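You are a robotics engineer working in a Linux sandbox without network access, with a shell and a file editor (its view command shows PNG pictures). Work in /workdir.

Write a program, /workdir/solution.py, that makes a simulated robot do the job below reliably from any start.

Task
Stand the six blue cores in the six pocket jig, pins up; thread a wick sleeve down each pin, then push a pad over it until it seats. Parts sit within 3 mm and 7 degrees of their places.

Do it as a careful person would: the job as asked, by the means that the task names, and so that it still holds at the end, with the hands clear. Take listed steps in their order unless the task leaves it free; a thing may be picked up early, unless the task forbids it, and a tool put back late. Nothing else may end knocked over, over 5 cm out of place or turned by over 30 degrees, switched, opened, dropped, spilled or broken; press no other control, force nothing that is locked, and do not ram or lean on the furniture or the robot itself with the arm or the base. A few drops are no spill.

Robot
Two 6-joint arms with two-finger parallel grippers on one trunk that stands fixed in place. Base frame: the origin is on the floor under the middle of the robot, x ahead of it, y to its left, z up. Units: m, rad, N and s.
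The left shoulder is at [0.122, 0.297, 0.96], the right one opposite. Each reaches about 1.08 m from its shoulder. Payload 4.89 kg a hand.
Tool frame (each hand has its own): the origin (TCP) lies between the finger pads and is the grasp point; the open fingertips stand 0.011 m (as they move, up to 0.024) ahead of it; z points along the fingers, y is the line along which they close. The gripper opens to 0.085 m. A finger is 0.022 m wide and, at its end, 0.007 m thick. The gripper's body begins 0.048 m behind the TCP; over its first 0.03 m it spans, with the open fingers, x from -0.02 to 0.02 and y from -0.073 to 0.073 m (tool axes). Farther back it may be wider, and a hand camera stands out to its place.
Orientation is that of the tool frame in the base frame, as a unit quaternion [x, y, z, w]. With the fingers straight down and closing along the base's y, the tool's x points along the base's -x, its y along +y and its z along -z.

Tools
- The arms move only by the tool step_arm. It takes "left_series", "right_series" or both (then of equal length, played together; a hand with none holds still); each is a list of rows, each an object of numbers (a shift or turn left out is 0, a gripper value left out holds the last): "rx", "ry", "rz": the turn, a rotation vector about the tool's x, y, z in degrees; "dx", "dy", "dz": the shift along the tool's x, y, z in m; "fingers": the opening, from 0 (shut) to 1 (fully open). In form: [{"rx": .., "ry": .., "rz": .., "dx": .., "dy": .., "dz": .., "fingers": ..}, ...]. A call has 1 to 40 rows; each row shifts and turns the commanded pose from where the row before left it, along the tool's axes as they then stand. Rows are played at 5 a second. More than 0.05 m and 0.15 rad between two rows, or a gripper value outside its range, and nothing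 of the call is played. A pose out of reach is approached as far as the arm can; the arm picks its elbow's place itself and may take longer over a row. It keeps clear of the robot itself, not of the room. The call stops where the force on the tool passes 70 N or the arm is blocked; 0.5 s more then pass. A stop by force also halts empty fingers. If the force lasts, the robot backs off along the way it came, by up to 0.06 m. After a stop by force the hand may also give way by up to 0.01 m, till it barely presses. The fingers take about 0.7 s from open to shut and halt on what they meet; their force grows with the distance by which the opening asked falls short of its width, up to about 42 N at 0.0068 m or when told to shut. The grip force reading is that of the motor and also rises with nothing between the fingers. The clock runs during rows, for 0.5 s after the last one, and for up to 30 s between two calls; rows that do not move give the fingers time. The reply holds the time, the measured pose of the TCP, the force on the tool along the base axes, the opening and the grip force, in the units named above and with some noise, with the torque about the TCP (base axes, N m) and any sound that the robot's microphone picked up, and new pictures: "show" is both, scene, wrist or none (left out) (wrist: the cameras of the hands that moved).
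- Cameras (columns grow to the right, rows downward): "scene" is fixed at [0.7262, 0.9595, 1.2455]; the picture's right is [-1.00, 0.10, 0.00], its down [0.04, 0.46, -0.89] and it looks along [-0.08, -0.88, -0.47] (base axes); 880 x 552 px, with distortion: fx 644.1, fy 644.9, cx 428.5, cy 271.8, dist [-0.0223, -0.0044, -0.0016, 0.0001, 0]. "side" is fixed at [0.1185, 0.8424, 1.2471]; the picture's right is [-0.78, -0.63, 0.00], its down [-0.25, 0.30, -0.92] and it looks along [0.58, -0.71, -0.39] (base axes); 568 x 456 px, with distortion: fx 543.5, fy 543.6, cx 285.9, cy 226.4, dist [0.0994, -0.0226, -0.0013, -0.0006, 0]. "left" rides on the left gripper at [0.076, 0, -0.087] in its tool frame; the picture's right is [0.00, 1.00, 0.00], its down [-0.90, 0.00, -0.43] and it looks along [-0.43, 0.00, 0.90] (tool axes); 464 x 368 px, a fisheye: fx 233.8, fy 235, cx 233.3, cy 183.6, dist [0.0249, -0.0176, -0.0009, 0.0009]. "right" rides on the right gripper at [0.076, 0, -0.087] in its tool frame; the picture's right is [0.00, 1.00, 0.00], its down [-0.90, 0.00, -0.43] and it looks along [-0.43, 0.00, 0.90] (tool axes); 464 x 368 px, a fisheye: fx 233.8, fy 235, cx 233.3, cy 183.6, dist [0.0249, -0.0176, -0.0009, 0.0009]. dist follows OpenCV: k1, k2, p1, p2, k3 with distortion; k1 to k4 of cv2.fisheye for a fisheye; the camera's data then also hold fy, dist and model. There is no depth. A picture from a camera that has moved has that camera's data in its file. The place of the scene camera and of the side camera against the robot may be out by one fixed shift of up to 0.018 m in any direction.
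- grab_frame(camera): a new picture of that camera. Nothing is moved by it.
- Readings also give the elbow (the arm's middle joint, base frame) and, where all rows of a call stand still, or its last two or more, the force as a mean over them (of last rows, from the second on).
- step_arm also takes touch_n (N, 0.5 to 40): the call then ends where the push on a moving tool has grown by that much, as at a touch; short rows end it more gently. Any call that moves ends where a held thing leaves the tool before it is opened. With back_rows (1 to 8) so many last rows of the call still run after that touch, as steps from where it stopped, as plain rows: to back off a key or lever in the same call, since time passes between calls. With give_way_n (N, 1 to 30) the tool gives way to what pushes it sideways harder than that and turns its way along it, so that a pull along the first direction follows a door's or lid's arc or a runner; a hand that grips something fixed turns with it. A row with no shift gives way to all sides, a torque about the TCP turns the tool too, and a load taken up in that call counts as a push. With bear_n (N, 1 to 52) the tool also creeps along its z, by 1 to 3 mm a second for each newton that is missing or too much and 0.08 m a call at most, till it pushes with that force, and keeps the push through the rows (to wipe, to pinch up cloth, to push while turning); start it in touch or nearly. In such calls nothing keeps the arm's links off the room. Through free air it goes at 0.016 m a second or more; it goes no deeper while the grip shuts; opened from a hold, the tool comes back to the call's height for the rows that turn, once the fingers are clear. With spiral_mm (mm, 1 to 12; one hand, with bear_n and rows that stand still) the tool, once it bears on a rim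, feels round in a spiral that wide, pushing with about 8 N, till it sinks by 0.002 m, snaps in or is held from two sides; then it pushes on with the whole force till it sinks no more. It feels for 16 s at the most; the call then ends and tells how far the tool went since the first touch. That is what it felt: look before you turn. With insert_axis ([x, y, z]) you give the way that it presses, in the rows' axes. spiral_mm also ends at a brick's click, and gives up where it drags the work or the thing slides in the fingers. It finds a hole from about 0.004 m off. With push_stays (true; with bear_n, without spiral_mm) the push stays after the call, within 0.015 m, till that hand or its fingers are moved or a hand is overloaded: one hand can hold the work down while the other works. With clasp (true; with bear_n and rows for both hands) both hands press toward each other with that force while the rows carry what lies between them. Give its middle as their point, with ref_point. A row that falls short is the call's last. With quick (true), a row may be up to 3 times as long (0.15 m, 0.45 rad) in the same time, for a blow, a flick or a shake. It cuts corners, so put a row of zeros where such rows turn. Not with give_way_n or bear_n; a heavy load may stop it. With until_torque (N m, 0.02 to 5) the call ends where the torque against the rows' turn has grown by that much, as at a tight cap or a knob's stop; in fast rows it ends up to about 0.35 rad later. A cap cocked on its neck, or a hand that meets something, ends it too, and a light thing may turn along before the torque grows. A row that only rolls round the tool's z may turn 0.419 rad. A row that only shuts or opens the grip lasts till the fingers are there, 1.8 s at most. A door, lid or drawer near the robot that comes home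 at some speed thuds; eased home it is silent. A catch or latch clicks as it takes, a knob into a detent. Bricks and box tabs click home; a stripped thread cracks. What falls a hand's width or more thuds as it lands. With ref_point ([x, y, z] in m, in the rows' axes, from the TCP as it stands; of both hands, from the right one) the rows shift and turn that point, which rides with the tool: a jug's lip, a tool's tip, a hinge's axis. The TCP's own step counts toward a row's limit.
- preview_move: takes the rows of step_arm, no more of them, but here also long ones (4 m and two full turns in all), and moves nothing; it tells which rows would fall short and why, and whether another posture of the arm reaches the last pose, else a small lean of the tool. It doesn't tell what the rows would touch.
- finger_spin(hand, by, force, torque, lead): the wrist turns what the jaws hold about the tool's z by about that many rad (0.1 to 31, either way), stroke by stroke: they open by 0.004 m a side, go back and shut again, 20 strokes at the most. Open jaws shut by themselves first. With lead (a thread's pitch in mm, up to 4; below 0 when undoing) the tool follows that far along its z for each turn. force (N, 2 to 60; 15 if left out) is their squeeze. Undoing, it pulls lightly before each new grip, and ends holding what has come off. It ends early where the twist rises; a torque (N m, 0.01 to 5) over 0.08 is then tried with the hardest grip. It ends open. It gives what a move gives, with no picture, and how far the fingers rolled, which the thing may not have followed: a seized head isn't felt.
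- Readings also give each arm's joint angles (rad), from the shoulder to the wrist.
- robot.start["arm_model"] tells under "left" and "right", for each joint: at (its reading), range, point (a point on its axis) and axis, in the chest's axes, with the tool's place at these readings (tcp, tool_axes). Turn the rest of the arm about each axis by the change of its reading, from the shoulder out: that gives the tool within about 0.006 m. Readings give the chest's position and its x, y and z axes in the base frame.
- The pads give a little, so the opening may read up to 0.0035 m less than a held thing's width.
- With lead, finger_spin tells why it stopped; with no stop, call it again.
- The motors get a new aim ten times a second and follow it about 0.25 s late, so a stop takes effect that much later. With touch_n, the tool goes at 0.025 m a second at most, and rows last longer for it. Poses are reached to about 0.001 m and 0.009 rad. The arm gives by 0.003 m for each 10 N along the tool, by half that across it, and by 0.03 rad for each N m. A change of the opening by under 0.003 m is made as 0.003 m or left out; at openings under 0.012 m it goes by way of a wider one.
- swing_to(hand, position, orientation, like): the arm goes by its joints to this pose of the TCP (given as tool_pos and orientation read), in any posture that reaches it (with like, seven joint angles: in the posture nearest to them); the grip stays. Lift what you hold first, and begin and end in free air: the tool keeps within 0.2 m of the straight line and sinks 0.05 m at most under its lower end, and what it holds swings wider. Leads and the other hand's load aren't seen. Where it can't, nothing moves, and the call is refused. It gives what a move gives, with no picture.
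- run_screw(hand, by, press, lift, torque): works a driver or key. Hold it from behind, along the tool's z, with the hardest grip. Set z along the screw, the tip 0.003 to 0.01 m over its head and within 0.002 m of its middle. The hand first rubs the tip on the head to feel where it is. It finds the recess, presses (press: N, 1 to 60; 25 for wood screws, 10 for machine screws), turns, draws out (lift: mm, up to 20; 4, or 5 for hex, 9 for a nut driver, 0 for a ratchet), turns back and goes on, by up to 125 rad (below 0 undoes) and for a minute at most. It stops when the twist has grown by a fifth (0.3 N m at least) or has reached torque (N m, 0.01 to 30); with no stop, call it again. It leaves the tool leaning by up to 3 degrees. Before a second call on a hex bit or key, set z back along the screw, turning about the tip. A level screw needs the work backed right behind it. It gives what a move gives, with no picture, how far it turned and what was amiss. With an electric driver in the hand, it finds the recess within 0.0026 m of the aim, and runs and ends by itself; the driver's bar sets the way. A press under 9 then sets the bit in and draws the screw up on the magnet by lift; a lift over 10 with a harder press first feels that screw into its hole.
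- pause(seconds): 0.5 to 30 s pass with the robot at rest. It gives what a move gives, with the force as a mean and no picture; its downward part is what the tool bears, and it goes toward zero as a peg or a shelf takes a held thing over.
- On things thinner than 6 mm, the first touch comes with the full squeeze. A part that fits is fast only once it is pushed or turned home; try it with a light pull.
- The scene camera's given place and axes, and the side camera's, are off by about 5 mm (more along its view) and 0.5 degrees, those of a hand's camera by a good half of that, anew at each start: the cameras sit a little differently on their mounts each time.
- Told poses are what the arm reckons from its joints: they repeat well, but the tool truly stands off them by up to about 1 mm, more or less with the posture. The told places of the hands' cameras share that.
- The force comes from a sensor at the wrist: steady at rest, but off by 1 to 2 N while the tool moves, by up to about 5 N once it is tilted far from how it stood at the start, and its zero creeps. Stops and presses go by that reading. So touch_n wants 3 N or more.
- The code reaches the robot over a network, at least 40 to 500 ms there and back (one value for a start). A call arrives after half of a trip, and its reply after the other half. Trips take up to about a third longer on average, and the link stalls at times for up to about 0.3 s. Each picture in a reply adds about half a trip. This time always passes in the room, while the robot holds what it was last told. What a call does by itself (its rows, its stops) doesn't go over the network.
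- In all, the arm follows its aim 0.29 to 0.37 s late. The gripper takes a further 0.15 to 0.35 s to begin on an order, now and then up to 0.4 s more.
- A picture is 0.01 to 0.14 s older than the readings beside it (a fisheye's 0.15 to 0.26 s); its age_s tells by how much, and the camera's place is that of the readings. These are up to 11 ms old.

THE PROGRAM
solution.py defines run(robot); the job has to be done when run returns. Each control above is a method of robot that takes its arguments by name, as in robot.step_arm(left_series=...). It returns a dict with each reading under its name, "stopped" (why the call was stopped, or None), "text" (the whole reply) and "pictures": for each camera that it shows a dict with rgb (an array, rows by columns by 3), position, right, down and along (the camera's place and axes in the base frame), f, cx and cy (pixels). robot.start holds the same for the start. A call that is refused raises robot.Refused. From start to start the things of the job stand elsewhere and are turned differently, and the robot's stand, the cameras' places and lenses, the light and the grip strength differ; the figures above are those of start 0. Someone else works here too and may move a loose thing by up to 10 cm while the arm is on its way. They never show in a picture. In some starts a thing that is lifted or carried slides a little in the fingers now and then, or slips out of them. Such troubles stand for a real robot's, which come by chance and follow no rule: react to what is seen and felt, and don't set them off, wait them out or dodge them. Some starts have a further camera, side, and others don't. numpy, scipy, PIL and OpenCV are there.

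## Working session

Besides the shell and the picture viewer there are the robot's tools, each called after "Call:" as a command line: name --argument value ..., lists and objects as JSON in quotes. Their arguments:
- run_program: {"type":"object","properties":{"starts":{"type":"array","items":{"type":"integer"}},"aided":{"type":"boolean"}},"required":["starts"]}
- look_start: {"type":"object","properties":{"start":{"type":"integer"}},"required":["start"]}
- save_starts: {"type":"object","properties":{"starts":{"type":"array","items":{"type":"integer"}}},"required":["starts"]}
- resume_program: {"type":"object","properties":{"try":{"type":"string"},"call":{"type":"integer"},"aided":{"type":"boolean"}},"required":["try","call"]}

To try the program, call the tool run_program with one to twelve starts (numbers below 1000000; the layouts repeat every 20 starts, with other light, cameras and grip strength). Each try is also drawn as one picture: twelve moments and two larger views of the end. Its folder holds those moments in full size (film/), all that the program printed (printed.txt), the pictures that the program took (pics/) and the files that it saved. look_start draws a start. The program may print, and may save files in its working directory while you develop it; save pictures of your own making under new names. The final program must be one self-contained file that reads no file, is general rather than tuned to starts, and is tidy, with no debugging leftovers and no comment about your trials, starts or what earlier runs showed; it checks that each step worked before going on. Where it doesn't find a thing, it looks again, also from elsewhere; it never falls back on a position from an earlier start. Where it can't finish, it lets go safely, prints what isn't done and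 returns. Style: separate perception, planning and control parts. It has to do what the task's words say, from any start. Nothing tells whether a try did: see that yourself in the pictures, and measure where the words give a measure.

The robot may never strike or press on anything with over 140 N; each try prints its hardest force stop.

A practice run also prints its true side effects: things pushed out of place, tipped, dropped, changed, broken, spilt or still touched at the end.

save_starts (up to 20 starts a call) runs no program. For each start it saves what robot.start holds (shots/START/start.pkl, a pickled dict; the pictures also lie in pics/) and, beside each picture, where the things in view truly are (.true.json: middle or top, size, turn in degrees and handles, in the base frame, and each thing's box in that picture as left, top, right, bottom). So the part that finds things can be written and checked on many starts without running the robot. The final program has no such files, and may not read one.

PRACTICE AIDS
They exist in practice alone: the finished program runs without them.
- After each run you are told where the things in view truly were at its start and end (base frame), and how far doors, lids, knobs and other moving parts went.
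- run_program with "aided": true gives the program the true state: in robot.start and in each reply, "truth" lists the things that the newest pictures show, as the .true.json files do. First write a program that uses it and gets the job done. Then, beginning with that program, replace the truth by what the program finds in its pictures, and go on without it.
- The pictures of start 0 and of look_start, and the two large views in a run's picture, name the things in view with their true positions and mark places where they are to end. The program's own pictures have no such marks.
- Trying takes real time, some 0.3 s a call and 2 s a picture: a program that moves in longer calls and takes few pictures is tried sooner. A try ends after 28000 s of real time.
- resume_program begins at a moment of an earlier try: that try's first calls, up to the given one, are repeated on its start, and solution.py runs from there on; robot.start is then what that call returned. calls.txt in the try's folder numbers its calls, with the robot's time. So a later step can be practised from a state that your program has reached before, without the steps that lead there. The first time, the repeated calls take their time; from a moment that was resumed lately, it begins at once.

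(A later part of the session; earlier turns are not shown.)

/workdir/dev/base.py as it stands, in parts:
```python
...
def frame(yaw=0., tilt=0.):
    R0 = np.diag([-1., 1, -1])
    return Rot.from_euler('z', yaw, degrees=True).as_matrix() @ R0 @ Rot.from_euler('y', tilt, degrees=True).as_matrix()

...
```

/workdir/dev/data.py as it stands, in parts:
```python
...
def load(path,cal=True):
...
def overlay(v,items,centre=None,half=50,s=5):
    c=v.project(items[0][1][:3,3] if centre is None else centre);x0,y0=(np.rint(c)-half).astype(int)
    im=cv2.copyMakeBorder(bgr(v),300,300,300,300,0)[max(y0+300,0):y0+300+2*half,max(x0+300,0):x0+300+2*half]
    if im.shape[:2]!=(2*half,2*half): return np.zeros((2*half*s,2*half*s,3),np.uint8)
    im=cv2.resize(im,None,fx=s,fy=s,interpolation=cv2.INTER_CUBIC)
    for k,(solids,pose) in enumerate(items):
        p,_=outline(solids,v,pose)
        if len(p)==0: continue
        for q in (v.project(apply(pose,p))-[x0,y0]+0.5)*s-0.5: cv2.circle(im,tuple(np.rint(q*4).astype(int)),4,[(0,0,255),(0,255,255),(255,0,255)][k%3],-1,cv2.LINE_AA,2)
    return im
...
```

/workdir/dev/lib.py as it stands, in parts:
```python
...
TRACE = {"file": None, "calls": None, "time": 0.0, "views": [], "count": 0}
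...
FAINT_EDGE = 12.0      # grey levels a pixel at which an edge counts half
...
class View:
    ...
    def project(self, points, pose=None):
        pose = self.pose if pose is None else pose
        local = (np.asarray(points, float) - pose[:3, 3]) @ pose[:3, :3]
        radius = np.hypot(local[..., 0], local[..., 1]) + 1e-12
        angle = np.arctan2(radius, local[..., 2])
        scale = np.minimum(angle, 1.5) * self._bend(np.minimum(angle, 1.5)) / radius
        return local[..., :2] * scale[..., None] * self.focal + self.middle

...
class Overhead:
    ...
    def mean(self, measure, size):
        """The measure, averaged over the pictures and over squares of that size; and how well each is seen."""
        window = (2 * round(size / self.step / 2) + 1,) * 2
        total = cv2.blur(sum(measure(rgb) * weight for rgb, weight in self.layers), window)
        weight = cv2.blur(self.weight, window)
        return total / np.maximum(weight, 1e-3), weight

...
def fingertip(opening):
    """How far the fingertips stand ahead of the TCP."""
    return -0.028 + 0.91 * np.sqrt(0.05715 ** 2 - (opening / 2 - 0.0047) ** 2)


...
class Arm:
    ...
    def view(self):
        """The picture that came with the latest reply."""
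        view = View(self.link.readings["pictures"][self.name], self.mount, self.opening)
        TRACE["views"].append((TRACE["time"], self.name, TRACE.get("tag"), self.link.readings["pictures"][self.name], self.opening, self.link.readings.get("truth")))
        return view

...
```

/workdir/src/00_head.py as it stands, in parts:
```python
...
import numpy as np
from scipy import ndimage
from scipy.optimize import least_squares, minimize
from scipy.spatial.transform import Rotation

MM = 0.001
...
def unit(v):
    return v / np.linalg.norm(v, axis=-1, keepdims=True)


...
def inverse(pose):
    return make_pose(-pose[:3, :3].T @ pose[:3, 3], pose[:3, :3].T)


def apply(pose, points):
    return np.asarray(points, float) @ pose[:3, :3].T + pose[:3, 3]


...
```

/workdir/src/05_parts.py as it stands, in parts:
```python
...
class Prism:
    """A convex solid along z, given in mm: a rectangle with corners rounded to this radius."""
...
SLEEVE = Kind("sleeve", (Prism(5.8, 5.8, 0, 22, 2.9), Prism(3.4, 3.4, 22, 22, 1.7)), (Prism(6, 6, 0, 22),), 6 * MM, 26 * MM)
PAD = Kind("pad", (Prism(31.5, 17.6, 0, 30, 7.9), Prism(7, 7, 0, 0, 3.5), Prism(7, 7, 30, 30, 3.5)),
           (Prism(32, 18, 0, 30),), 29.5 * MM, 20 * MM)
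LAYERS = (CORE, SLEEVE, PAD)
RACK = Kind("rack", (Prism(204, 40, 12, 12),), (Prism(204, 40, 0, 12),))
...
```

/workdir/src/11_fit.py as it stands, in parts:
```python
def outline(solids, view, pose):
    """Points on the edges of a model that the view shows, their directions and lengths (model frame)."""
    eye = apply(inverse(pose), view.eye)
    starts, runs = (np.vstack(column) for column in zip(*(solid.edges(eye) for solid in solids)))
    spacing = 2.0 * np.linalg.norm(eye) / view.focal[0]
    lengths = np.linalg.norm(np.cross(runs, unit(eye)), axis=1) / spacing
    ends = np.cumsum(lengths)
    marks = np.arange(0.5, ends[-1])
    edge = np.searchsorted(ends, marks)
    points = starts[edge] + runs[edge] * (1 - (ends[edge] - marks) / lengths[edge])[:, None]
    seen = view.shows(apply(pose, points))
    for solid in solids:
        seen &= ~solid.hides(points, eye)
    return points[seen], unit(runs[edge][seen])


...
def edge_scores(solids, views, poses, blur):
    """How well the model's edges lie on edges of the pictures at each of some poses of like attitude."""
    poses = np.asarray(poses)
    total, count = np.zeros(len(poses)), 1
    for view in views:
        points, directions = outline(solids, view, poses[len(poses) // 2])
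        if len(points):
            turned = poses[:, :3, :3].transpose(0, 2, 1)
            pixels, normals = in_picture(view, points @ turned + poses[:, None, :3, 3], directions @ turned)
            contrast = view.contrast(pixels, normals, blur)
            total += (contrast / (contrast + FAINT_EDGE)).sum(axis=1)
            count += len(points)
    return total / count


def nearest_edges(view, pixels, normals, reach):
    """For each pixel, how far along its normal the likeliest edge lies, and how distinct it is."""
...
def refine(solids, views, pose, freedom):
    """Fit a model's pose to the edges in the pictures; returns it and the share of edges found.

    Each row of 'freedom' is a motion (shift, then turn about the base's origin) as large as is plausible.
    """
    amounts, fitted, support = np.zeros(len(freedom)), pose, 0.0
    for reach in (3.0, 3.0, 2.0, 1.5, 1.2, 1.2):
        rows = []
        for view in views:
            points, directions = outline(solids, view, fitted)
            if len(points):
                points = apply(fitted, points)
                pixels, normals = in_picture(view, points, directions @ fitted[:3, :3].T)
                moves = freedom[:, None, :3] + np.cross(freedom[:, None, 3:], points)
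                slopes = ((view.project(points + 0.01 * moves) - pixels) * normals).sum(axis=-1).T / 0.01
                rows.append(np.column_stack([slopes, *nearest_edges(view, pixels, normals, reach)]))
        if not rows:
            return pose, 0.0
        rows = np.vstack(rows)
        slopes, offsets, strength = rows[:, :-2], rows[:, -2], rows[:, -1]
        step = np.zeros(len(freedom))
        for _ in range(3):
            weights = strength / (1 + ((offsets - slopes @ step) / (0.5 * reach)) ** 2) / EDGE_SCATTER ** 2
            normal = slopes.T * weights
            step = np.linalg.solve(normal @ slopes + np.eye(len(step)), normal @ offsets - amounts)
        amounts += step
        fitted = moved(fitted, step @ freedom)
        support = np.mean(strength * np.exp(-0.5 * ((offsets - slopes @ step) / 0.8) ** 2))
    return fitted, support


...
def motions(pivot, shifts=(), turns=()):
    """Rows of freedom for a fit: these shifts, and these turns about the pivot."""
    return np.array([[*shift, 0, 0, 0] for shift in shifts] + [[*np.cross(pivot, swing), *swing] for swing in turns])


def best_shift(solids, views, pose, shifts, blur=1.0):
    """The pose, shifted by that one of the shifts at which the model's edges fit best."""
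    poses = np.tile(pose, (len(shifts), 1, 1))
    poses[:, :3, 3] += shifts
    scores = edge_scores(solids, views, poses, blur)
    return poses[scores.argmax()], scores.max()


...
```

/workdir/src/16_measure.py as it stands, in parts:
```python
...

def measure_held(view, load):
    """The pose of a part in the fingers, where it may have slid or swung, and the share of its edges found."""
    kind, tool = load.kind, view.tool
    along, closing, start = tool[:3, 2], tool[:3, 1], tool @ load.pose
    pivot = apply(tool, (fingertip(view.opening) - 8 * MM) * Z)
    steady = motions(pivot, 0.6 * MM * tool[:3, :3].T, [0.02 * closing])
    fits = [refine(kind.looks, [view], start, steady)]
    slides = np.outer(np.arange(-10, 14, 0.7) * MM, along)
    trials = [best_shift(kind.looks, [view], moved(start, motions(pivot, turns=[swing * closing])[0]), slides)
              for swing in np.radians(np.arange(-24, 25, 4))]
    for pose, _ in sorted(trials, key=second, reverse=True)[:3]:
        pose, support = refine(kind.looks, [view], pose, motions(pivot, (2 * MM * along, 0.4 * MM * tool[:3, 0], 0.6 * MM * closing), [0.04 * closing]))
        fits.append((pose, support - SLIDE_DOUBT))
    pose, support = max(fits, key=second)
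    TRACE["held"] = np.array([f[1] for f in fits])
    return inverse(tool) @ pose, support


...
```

View /tmp/m.png

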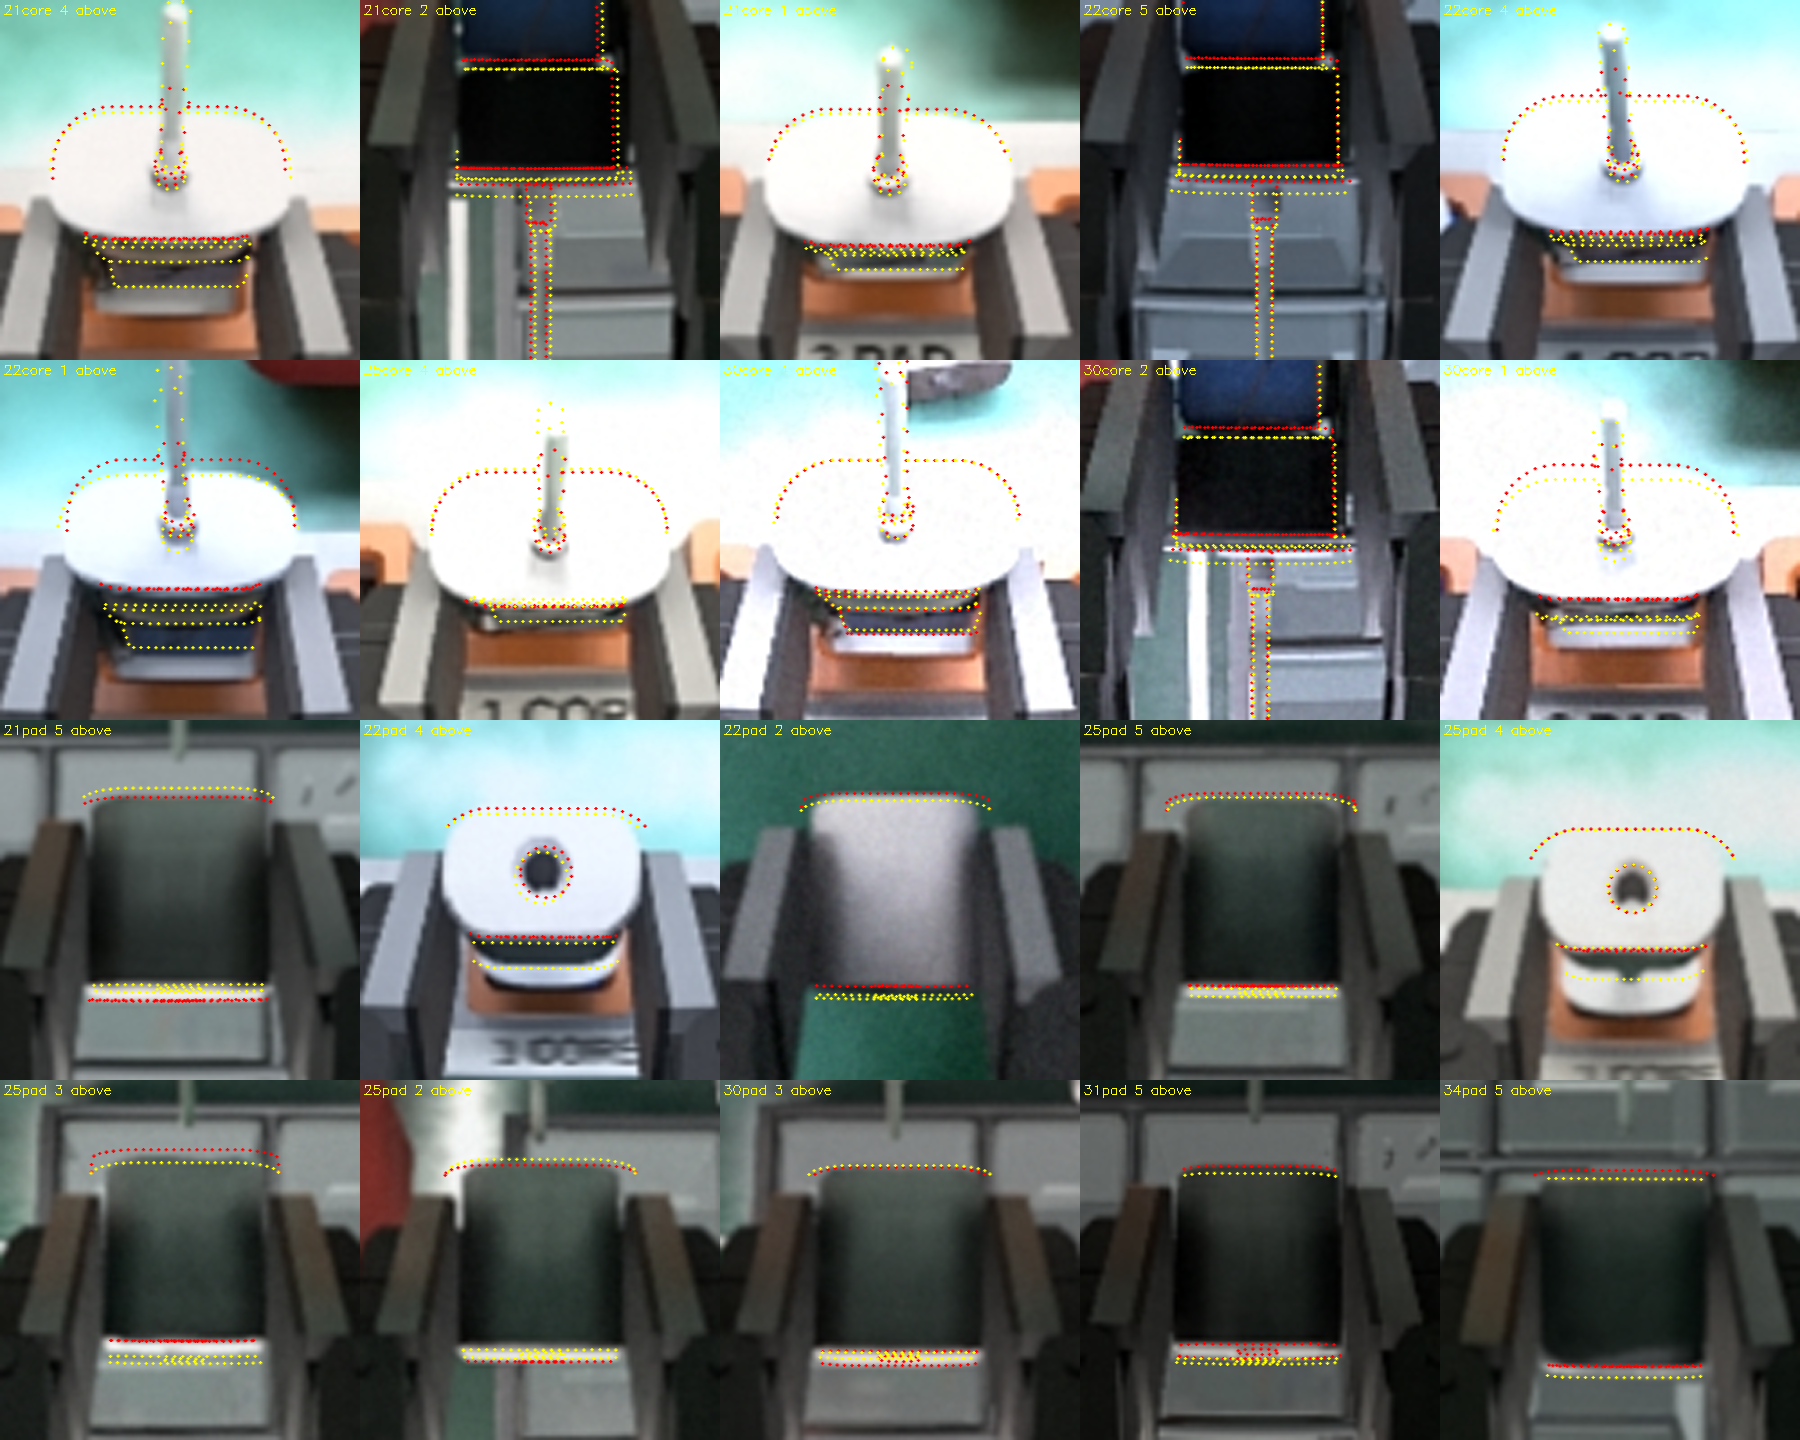

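```bash
cd /workdir; python3 - <<'E'
s=open('/workdir/src/00_head.py').read()
s=s.replace("from scipy import ndimage\nfrom scipy.optimize import least_squares, minimize\n","from scipy.optimize import least_squares\nfrom scipy.spatial import cKDTree\n")
open('/workdir/src/00_head.py','w').write(s)
s=open('/workdir/src/11_fit.py').read()
s=s.replace('''    """Points on the edges of a model that the view shows, their directions and lengths (model frame)."""''','''    """Points on the edges of a model that the view shows and their directions, in the model's frame.

    Also gives each point's share, which is less than 1 where edges fall together in the picture.
    """''')
s=s.replace('''    return points[seen], unit(runs[edge][seen])
''','''    pixels = view.project(apply(pose, points[seen]))
    crowd = cKDTree(pixels).query_ball_point(pixels, 1.7, return_length=True)
    return points[seen], unit(runs[edge][seen]), 1 / np.maximum(crowd, 1)
''')
s=s.replace("points, directions = outline(solids, view, poses","points, directions, shares = outline(solids, view, poses")
s=s.replace('''            total += (contrast / (contrast + FAINT_EDGE)).sum(axis=1)
            count += len(points)''','''            total += contrast / (contrast + FAINT_EDGE) @ shares
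            count += shares.sum()''')
s=s.replace("points, directions = outline(solids, view, fitted)","points, directions, shares = outline(solids, view, fitted)")
s=s.replace("*nearest_edges(view, pixels, normals, reach)]))","*nearest_edges(view, pixels, normals, reach), shares]))")
s=s.replace("slopes, offsets, strength = rows[:, :-2], rows[:, -2], rows[:, -1]","slopes, (offsets, strength, shares) = rows[:, :-3], rows[:, -3:].T")
s=s.replace("weights = strength / (1 +","weights = shares * strength / (1 +")
s=s.replace("support = np.mean(strength * np.exp(-0.5 * ((offsets - slopes @ step) / 0.8) ** 2))","support = np.average(strength * np.exp(-0.5 * ((offsets - slopes @ step) / 0.8) ** 2), weights=shares)")
open('/workdir/src/11_fit.py','w').write(s)
s=open('/workdir/src/05_parts.py').read()
s=s.replace("Prism(7, 7, 0, 0, 3.5), Prism(7, 7, 30, 30, 3.5))","Prism(6.4, 6.4, 0, 0, 3.2), Prism(6.4, 6.4, 30, 30, 3.2))")
s=s.replace("LAYERS =","SQUEEZED_PAD = (Prism(29, 17.6, 0, 30, 7.5), *PAD.looks[1:])\nLAYERS =")
open('/workdir/src/05_parts.py','w').write(s)
s=open('/workdir/src/16_measure.py').read()
a=s.index('def measure_held')
s=s[:a]+'''def measure_held(view, load):
    """The pose of a part in the fingers, where it may have slid, and the share of its edges found."""
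    tool, start = view.tool, view.tool @ load.pose
    looks = SQUEEZED_PAD if load.kind is PAD else load.kind.looks
    across, closing, along = tool[:3, :3].T
    pivot = apply(tool, (fingertip(view.opening) - 8 * MM) * Z)
    steady, support = refine(looks, [view], start, motions(pivot, 0.6 * MM * tool[:3, :3].T, [0.01 * closing]))
    slid, _ = best_shift(looks, [view], start, np.outer(np.arange(-3, 14, 0.5) * MM, along))
    slid, slid_support = refine(looks, [view], slid,
                                motions(pivot, (2 * MM * along, 0.3 * MM * across, 0.6 * MM * closing), [0.02 * closing]))
    TRACE["held"] = np.array([support, slid_support, (slid - start)[:3, 3] @ along / MM])
    if (slid - start)[:3, 3] @ along > 2.2 * MM and slid_support > support - 0.02:
        return inverse(tool) @ slid, slid_support
    return inverse(tool) @ steady, support
'''
open('/workdir/src/16_measure.py','w').write(s)
E
python3 dev/build.py; sed -i 's/p,_=outline/p,_,_=outline/' dev/data.py
cd dev; rm /tmp/m_*.png; python3 t_held.py core; python3 t_held.py pad; python3 t_held.py sleeve; python3 -c "
import cv2,numpy as np,glob
cv2.imwrite('/tmp/m.png',np.vstack([cv2.imread(k)[:360] for k in sorted(glob.glob('/tmp/m_*.png'))]))"
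```

```text
21 core 2 above low  prior [0.7 0.1 1.3] fit [ 2.6 -0.6 -0.2] tilt prior 0.1 fit -0.2 true 1 [0.39 0.4  2.48]
22 core 5 above low  prior [0.6 0.1 1. ] fit [ 2.4  0.1 -0.5] tilt prior -0.4 fit -0.4 true 0 [0.36 0.38 2.46]
22 core 4 above high prior [ 1.5 -0.3  0.8] fit [ 1.7 -0.3  0.7] tilt prior 0.1 fit 0.6 true 0 [0.35 0.38 0.13]
22 core 3 above low  prior [-1.5  1.1  2.3] fit [ 1.7  0.9 -0.3] tilt prior 0.6 fit 0.2 true 1 [0.28 0.37 4.37]
22 core 2 above low  prior [-2.4  0.1  2. ] fit [-0.2  0.2 -0.2] tilt prior 0.2 fit 0.2 true 3 [0.31 0.41 3.06]
22 core 1 above high prior [-1.4  0.4  4.7] fit [-1.3  0.1  4.7] tilt prior -0.6 fit -0.6 true 5 [0.35 0.28 4.23]
30 core 2 above low  prior [ 1.3 -0.2  2.6] fit [ 3.4 -0.3  0.8] tilt prior 0.0 fit 0.2 true 1 [0.34 0.43 2.62]
31 core 0 above low  prior [ 0.7 -0.5  2. ] fit [ 2.4 -0.4  0.5] tilt prior -0.3 fit -0.3 true 0 [0.4  0.47 2.22]
34 core 3 above low  prior [0.9 1.  2.4] fit [2.8 0.3 0.7] tilt prior -0.1 fit 0.1 true 3 [0.34 0.36 2.42]
34 core 2 above low  prior [2.  0.5 1. ] fit [ 1.9 -0.2  1. ] tilt prior -0.0 fit 0.0 true 0 [ 0.39  0.39 -0.11]
0 33 [ 0.72  0.05  0.68  1.04 -0.02 -0.1 ] [1.05 0.47 0.89 0.98 0.54 0.54]
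1 17 [ 0.91 -0.32  0.82  0.9  -0.34  0.49] [0.87 0.96 1.17 0.68 0.93 1.21]
22 pad 5 above low  prior [0.4 0.2 0.7] fit [ 3.1  0.3 -2. ] tilt prior -0.2 fit -0.0 true 0 [0.48 0.47 3.78]
22 pad 2 above high prior [ 0.7  0.2 -0.5] fit [ 0.8 -0.5 -0.3] tilt prior -12.7 fit -12.7 true 90 [0.51 0.53 2.07]
25 pad 4 above high prior [-1.6 -1.7  0.3] fit [-1.9 -1.8  0.2] tilt prior 0.3 fit 0.3 true 4 [0.28 0.27 1.48]
31 pad 5 above low  prior [ 2.  -0.8  1.4] fit [ 4.5 -0.8 -1.1] tilt prior 0.0 fit 0.3 true 0 [0.49 0.48 3.49]
34 pad 5 above low  prior [1.1 0.5 2. ] fit [3.1 0.6 0.6] tilt prior 1.0 fit 1.0 true 1 [0.48 0.53 2.44]
0 20 [ 0.04  0.03  0.67 -0.06  0.05  0.44] [1.15 0.4  0.76 1.55 0.43 0.81]
1 9 [ 0.35 -0.07  0.74  0.13 -0.64  0.7 ] [1.02 1.05 0.59 0.94 0.99 0.53]
0 8 [ 0.24 -0.23  0.25  0.31 -0.21  0.36] [0.24 0.47 0.4  0.29 0.47 0.4 ]
1 41 [-0.    0.    0.02  0.12  0.01  0.  ] [0.44 0.37 0.46 0.47 0.36 0.47]
```

View /tmp/m.png

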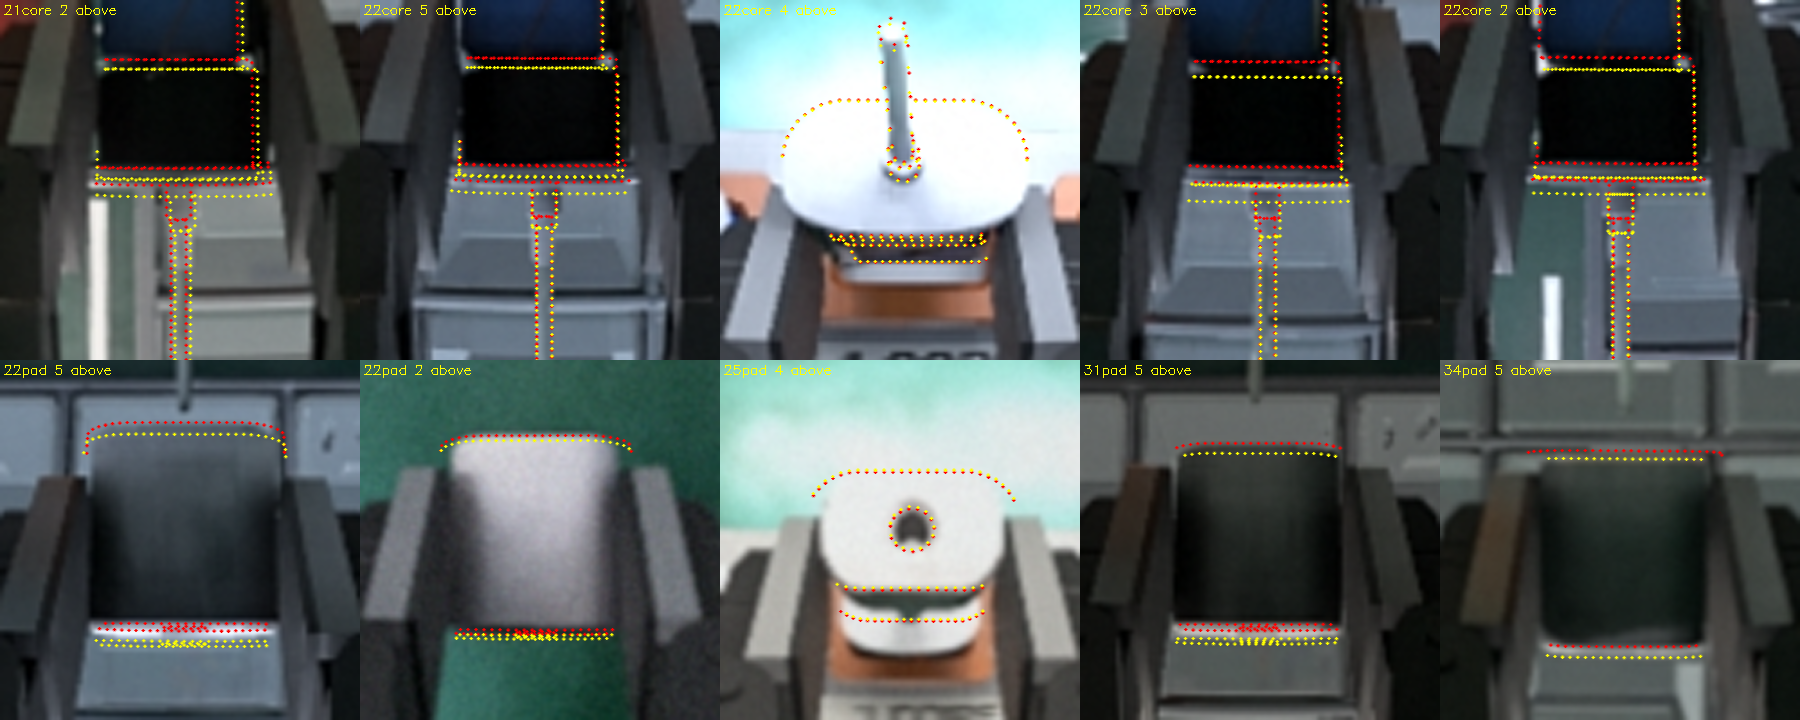

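```bash
cd /workdir && ls -la src dev && wc -l src/*.py && cat src/00_head.py src/01_trace.py src/05_parts.py
```

```text
dev:
total 236
drwxr-xr-x 4 agent agent  4096 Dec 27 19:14 .
drwxr-xr-x 9 agent agent  4096 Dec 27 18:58 ..
drwxr-xr-x 2 agent agent  4096 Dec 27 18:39 __pycache__
-rw-r--r-- 1 agent agent   549 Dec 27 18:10 aid.py
-rw-r--r-- 1 agent agent  2293 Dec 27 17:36 ba0.py
-rw-r--r-- 1 agent agent  1869 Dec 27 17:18 base.py
-rw-r--r-- 1 agent agent   262 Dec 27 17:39 build.py
-rw-r--r-- 1 agent agent   556 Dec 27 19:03 cache.py
drwxr-xr-x 2 agent agent  4096 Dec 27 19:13 cal_cache
-rw-r--r-- 1 agent agent  2211 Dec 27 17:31 cam.py
-rw-r--r-- 1 agent agent  2332 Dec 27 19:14 data.py
-rw-r--r-- 1 agent agent  7855 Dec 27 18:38 exp_aided.py
-rw-r--r-- 1 agent agent  3273 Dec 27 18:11 exp_core.py
-rw-r--r-- 1 agent agent  1355 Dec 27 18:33 exp_head.py
-rw-r--r-- 1 agent agent  4443 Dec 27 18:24 exp_pad.py
-rw-r--r-- 1 agent agent  3653 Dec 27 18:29 exp_pad2.py
-rw-r--r-- 1 agent agent  3781 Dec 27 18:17 exp_sleeve.py
-rw-r--r-- 1 agent agent  1782 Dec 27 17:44 exp_survey.py
-rw-r--r-- 1 agent agent  2598 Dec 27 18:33 exp_x.py
-rw-r--r-- 1 agent agent 54714 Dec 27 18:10 layouts.pkl
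-rw-r--r-- 1 agent agent   709 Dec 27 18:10 layouts.py
-rw-r--r-- 1 agent agent 52630 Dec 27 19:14 lib.py
-rw-r--r-- 1 agent agent   700 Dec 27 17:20 mont.py
-rw-r--r-- 1 agent agent   606 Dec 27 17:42 plot.py
-rw-r--r-- 1 agent agent   570 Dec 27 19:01 t_cal.py
-rw-r--r-- 1 agent agent  1247 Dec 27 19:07 t_find.py
-rw-r--r-- 1 agent agent  1534 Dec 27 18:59 t_fing.py
-rw-r--r-- 1 agent agent  1230 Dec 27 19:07 t_fit.py
-rw-r--r-- 1 agent agent  1624 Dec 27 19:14 t_held.py
-rw-r--r-- 1 agent agent  2356 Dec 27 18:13 t_plan.py
-rw-r--r-- 1 agent agent  1669 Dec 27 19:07 t_shape.py
-rw-r--r-- 1 agent agent   702 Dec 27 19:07 t_tray.py

src:
total 92
drwxr-xr-x 2 agent agent 4096 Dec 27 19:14 .
drwxr-xr-x 9 agent agent 4096 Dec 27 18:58 ..
-rw-r--r-- 1 agent agent 1916 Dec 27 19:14 00_head.py
-rw-r--r-- 1 agent agent 1160 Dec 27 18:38 01_trace.py
-rw-r--r-- 1 agent agent 5662 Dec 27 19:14 05_parts.py
-rw-r--r-- 1 agent agent 6218 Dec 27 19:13 10_cam.py
-rw-r--r-- 1 agent agent 5391 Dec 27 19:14 11_fit.py
-rw-r--r-- 1 agent agent 5059 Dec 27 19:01 12_jig.py
-rw-r--r-- 1 agent agent 5911 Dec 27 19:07 14_find.py
-rw-r--r-- 1 agent agent 2000 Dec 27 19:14 16_measure.py
-rw-r--r-- 1 agent agent 5351 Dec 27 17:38 30_kin.py
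-rw-r--r-- 1 agent agent 1564 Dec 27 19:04 31_hand.py
-rw-r--r-- 1 agent agent 5784 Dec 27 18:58 32_world.py
-rw-r--r-- 1 agent agent 2501 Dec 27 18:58 34_plan.py
-rw-r--r-- 1 agent agent 4113 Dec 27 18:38 50_arm.py
   67 src/00_head.py
   24 src/01_trace.py
  119 src/05_parts.py
  133 src/10_cam.py
  109 src/11_fit.py
   97 src/12_jig.py
  113 src/14_find.py
   36 src/16_measure.py
  105 src/30_kin.py
   36 src/31_hand.py
  110 src/32_world.py
   54 src/34_plan.py
  104 src/50_arm.py
 1107 total
"""Stand six cores in the pocket jig, thread a sleeve on each pin, seat a pad over it.

The file has four parts: perception (cameras and what is measured with them), planning
(kinematics, clearances, grasps and paths), control (guarded motion) and the job itself.
Lengths are in metres, poses are 4 x 4 matrices in the robot's base frame.
"""
import copy
import itertools
from dataclasses import dataclass, field

import cv2
import numpy as np
from scipy.optimize import least_squares
from scipy.spatial import cKDTree
from scipy.spatial.transform import Rotation

MM = 0.001
X, Y, Z = np.eye(3)
HANDS = ("left", "right")


def unit(v):
    return v / np.linalg.norm(v, axis=-1, keepdims=True)


def turn(vector):
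    """Rotation matrix of a rotation vector."""
    return cv2.Rodrigues(np.asarray(vector, float))[0]


def turn_vector(rotation):
    return Rotation.from_matrix(rotation).as_rotvec()


def make_pose(position, rotation=np.eye(3)):
    pose = np.eye(4)
    pose[:3, :3], pose[:3, 3] = rotation, position
    return pose


def inverse(pose):
    return make_pose(-pose[:3, :3].T @ pose[:3, 3], pose[:3, :3].T)


def apply(pose, points):
    return np.asarray(points, float) @ pose[:3, :3].T + pose[:3, 3]


def shifted(pose, shift):
    return make_pose(pose[:3, 3] + shift, pose[:3, :3])


def heading(angle):
    return np.array([np.cos(angle), np.sin(angle), 0.0])


def signed_angle(a, b, axis):
    """Angle about the axis that takes direction a to direction b."""
    cross = (a[1] * b[2] - a[2] * b[1], a[2] * b[0] - a[0] * b[2], a[0] * b[1] - a[1] * b[0])
    return np.arctan2(axis @ cross, a @ b - (a @ axis) * (b @ axis))


def tool_pose(position, yaw=0.0, tilt=0.0):
    """Fingers down and the camera towards the robot, then tilted and yawed (degrees)."""
    down = np.diag([-1.0, 1.0, -1.0])
    return make_pose(position, turn(Z * np.radians(yaw)) @ down @ turn(Y * np.radians(tilt)))



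np.set_printoptions(suppress=True, precision=2, linewidth=200)
TRACE = {"file": None, "calls": None, "time": 0.0, "views": [], "count": 0}


def trace(*items):
    items = [round(float(i), 2) if isinstance(i, (float, np.floating)) else i for i in items]
    print("%.1f" % TRACE["time"], *items, file=TRACE["file"], flush=True)


def trace_call(name, arguments, reply):
    TRACE["time"] = reply["time"]
    TRACE["count"] += 1
    extra = [l for l in reply["text"].split("\n") if not any(l.startswith(k + ":") for k in reply) and not l.startswith(("left joints", "right joints", "stopped in row"))]
    if TRACE["calls"] is None:
        TRACE["calls"] = open("moves.txt", "w")
    for hand in HANDS:
        rows = arguments.get(hand + "_series")
        if rows:
            options = {k: v for k, v in arguments.items() if "series" not in k}
            print(TRACE["count"], reply["time"], hand, len(rows), rows[0].get("fingers"), options, np.array(reply[hand + "_tool_pos"]) * 1000, reply[hand + "_ft_force"], reply[hand + "_width"], (reply["stopped"] or "")[:60], extra, file=TRACE["calls"], flush=True)
    if extra:
        trace("  reply:", extra)

# --------------------------------------------------------------------------------------
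# Parts and fixtures. A part's frame has its origin at the foot, x along its width and
# z along its pin or bore. The jig's frame lies amid the pockets' rims, with x along the
# row and y towards the robot.
# --------------------------------------------------------------------------------------

class Prism:
    """A convex solid along z, given in mm: a rectangle with corners rounded to this radius."""

    def __init__(self, width, thickness, low, high, radius=0.0, x=0.0, y=0.0):
        self.rounded = radius > 0
        self.low = np.array([x - width / 2, y - thickness / 2, low]) * MM
        self.high = np.array([x + width / 2, y + thickness / 2, high]) * MM
        count = 24 if self.rounded else 4
        angles = (np.arange(count) + 0.5) * 2 * np.pi / count
        circle = np.column_stack([np.cos(angles), np.sin(angles), np.zeros(count)])
        inner = np.sign(circle) * [width / 2 - radius, thickness / 2 - radius, 0]
        self.corners = (inner + radius * circle + [x, y, 0]) * MM
        self.sides = np.roll(self.corners, -1, axis=0) - self.corners
        self.normals = np.vstack([unit(np.cross(self.sides, Z)), -Z, Z])
        self.levels = np.append((self.normals[:-2] * self.corners).sum(axis=1), [-low * MM, high * MM])

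    def edges(self, eye):
        """Start and run of each edge that shows from the eye, the silhouette included."""
        facing = self.normals @ eye > self.levels
        front, starts, runs = facing[:-2], [], []
        for cap, level in zip(facing[-2:], (self.low[2], self.high[2])):
            if cap or self.high[2] > self.low[2]:
                starts.append(self.corners[front | cap] + level * Z)
                runs.append(self.sides[front | cap])
        upright = (front != np.roll(front, 1)) | (front & (not self.rounded))
        starts.append(self.corners[upright] + self.low[2] * Z)
        runs.append(np.tile((self.high - self.low) * Z, (upright.sum(), 1)))
        return np.vstack(starts), np.vstack(runs)

    def shifted(self, shift):
        other = copy.copy(self)
        other.low, other.high = self.low + shift, self.high + shift
        other.corners, other.levels = self.corners + shift * (X + Y), self.levels + self.normals @ shift
        return other

    @property
    def vertices(self):
        return np.vstack([self.corners + level * Z for level in (self.low[2], self.high[2])])

    def hides(self, points, eye):
        rates = (eye - points) @ self.normals.T + 1e-12
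        crossings = (self.levels - 0.2 * MM - points @ self.normals.T) / rates
        enter = np.where(rates < 0, crossings, 0).max(axis=1)
        return enter < np.where(rates > 0, crossings, 1).min(axis=1)


@dataclass(frozen=True, eq=False)
class Kind:
    """A kind of thing: the solids that a camera sees, and the boxes that the hand keeps off."""
    name: str
    looks: tuple
    bulk: tuple
    grip_width: float = 0.0
    seat: float = 0.0      # height of its foot over the pocket's rim when it is in place

    @property
    def length(self):
        return self.bulk[-1].high[2]


CELL, FLANGE = Prism(21.6, 12.2, 2.4, 21.4, x=-1.9), Prism(31.6, 18, 37.6, 40, 8)
PIN = Prism(2.4, 2.4, 46, 80.2, 1.2)
CORE = Kind("core", (CELL, Prism(24.2, 13.4, 21.4, 37.6, 3.4, x=-0.8), FLANGE, Prism(3.8, 3.8, 40, 46, 1.9), PIN),
            (Prism(28, 13, 0, 37), Prism(32, 18, 37, 40), Prism(2.4, 2.4, 40, 80)), 28 * MM, -20 * MM)
SLEEVE = Kind("sleeve", (Prism(5.8, 5.8, 0, 22, 2.9), Prism(3.4, 3.4, 22, 22, 1.7)), (Prism(6, 6, 0, 22),), 6 * MM, 26 * MM)
PAD = Kind("pad", (Prism(31.5, 17.6, 0, 30, 7.9), Prism(6.4, 6.4, 0, 0, 3.2), Prism(6.4, 6.4, 30, 30, 3.2)),
           (Prism(32, 18, 0, 30),), 29.5 * MM, 20 * MM)
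SQUEEZED_PAD = (Prism(29, 17.6, 0, 30, 7.5), *PAD.looks[1:])
LAYERS = (CORE, SLEEVE, PAD)
RACK = Kind("rack", (Prism(204, 40, 12, 12),), (Prism(204, 40, 0, 12),))
TRAY = Kind("tray", (Prism(202.5, 182, 12, 12, 10),),
            (Prism(205, 185, 0, 4), *(Prism(205, 6, 0, 14, y=y) for y in (-89.5, 89.5)),
             *(Prism(6, 185, 0, 14, x=x) for x in (-99.5, 99.5))))
POCKET = Kind("pocket", (Prism(41.5, 28, 0, 0), Prism(32, 18, 0, 0)), (Prism(41.5, 28, -26, 0),))

# The grey strip on the camera's side of an open finger, and its middle in the tool frame, less half the opening.
FINGER_STRIP, FINGER_STRIP_AT = Prism(5.2, 34.3, 0, 0), np.array([10.96, 4.25, -9.37]) * MM

BENCH_GUESS = 0.76
WORKSPACE = ((0.40, -0.55), (1.15, 0.68))
POCKETS, POCKET_PITCH, POCKET_HEIGHT = 6, 48 * MM, 26 * MM
POCKET_BLOCK = np.array([41.5, 28.0]) * MM
POCKET_HOLE = np.array([28.0, 14.0]) * MM

# What stands on the bench, as ranges along the jig's x and y, and the height over the bench.
BENCH_TOP = ((-1.5, 0.44), (-1.0, 0.21), 0.0)
SURVEYED = ((-0.66, 0.46), (-0.24, 0.235))
FURNITURE = {
    "jig plate": ((-0.166, 0.166), (-0.031, 0.031), 0.006),
    "drawer cabinet": ((-0.05, 0.37), (-0.50, -0.20), 0.22),
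    "reject bin": ((-0.242, -0.078), (-0.28, -0.063), 0.09),
    "control box": ((-0.63, -0.268), (-0.30, -0.048), 0.078),
    "emergency stop": ((-0.57, -0.50), (-0.13, -0.06), 0.105),
    "knobs and display": ((-0.63, -0.268), (-0.30, -0.15), 0.17),
    "sample stand": ((-0.297, -0.231), (-0.026, 0.016), 0.028),
    "sample": ((-0.282, -0.246), (-0.016, 0.006), 0.094),
    "next station": ((-1.5, -0.65), (-0.30, -0.04), 0.13),
}


@dataclass(eq=False)
class Part:
    kind: Kind
    pose: np.ndarray

    @property
    def middle(self):
        return apply(self.pose, Z * self.kind.length / 2)

    @property
    def upright(self):
        return abs(self.pose[2, 2]) > 0.7
```

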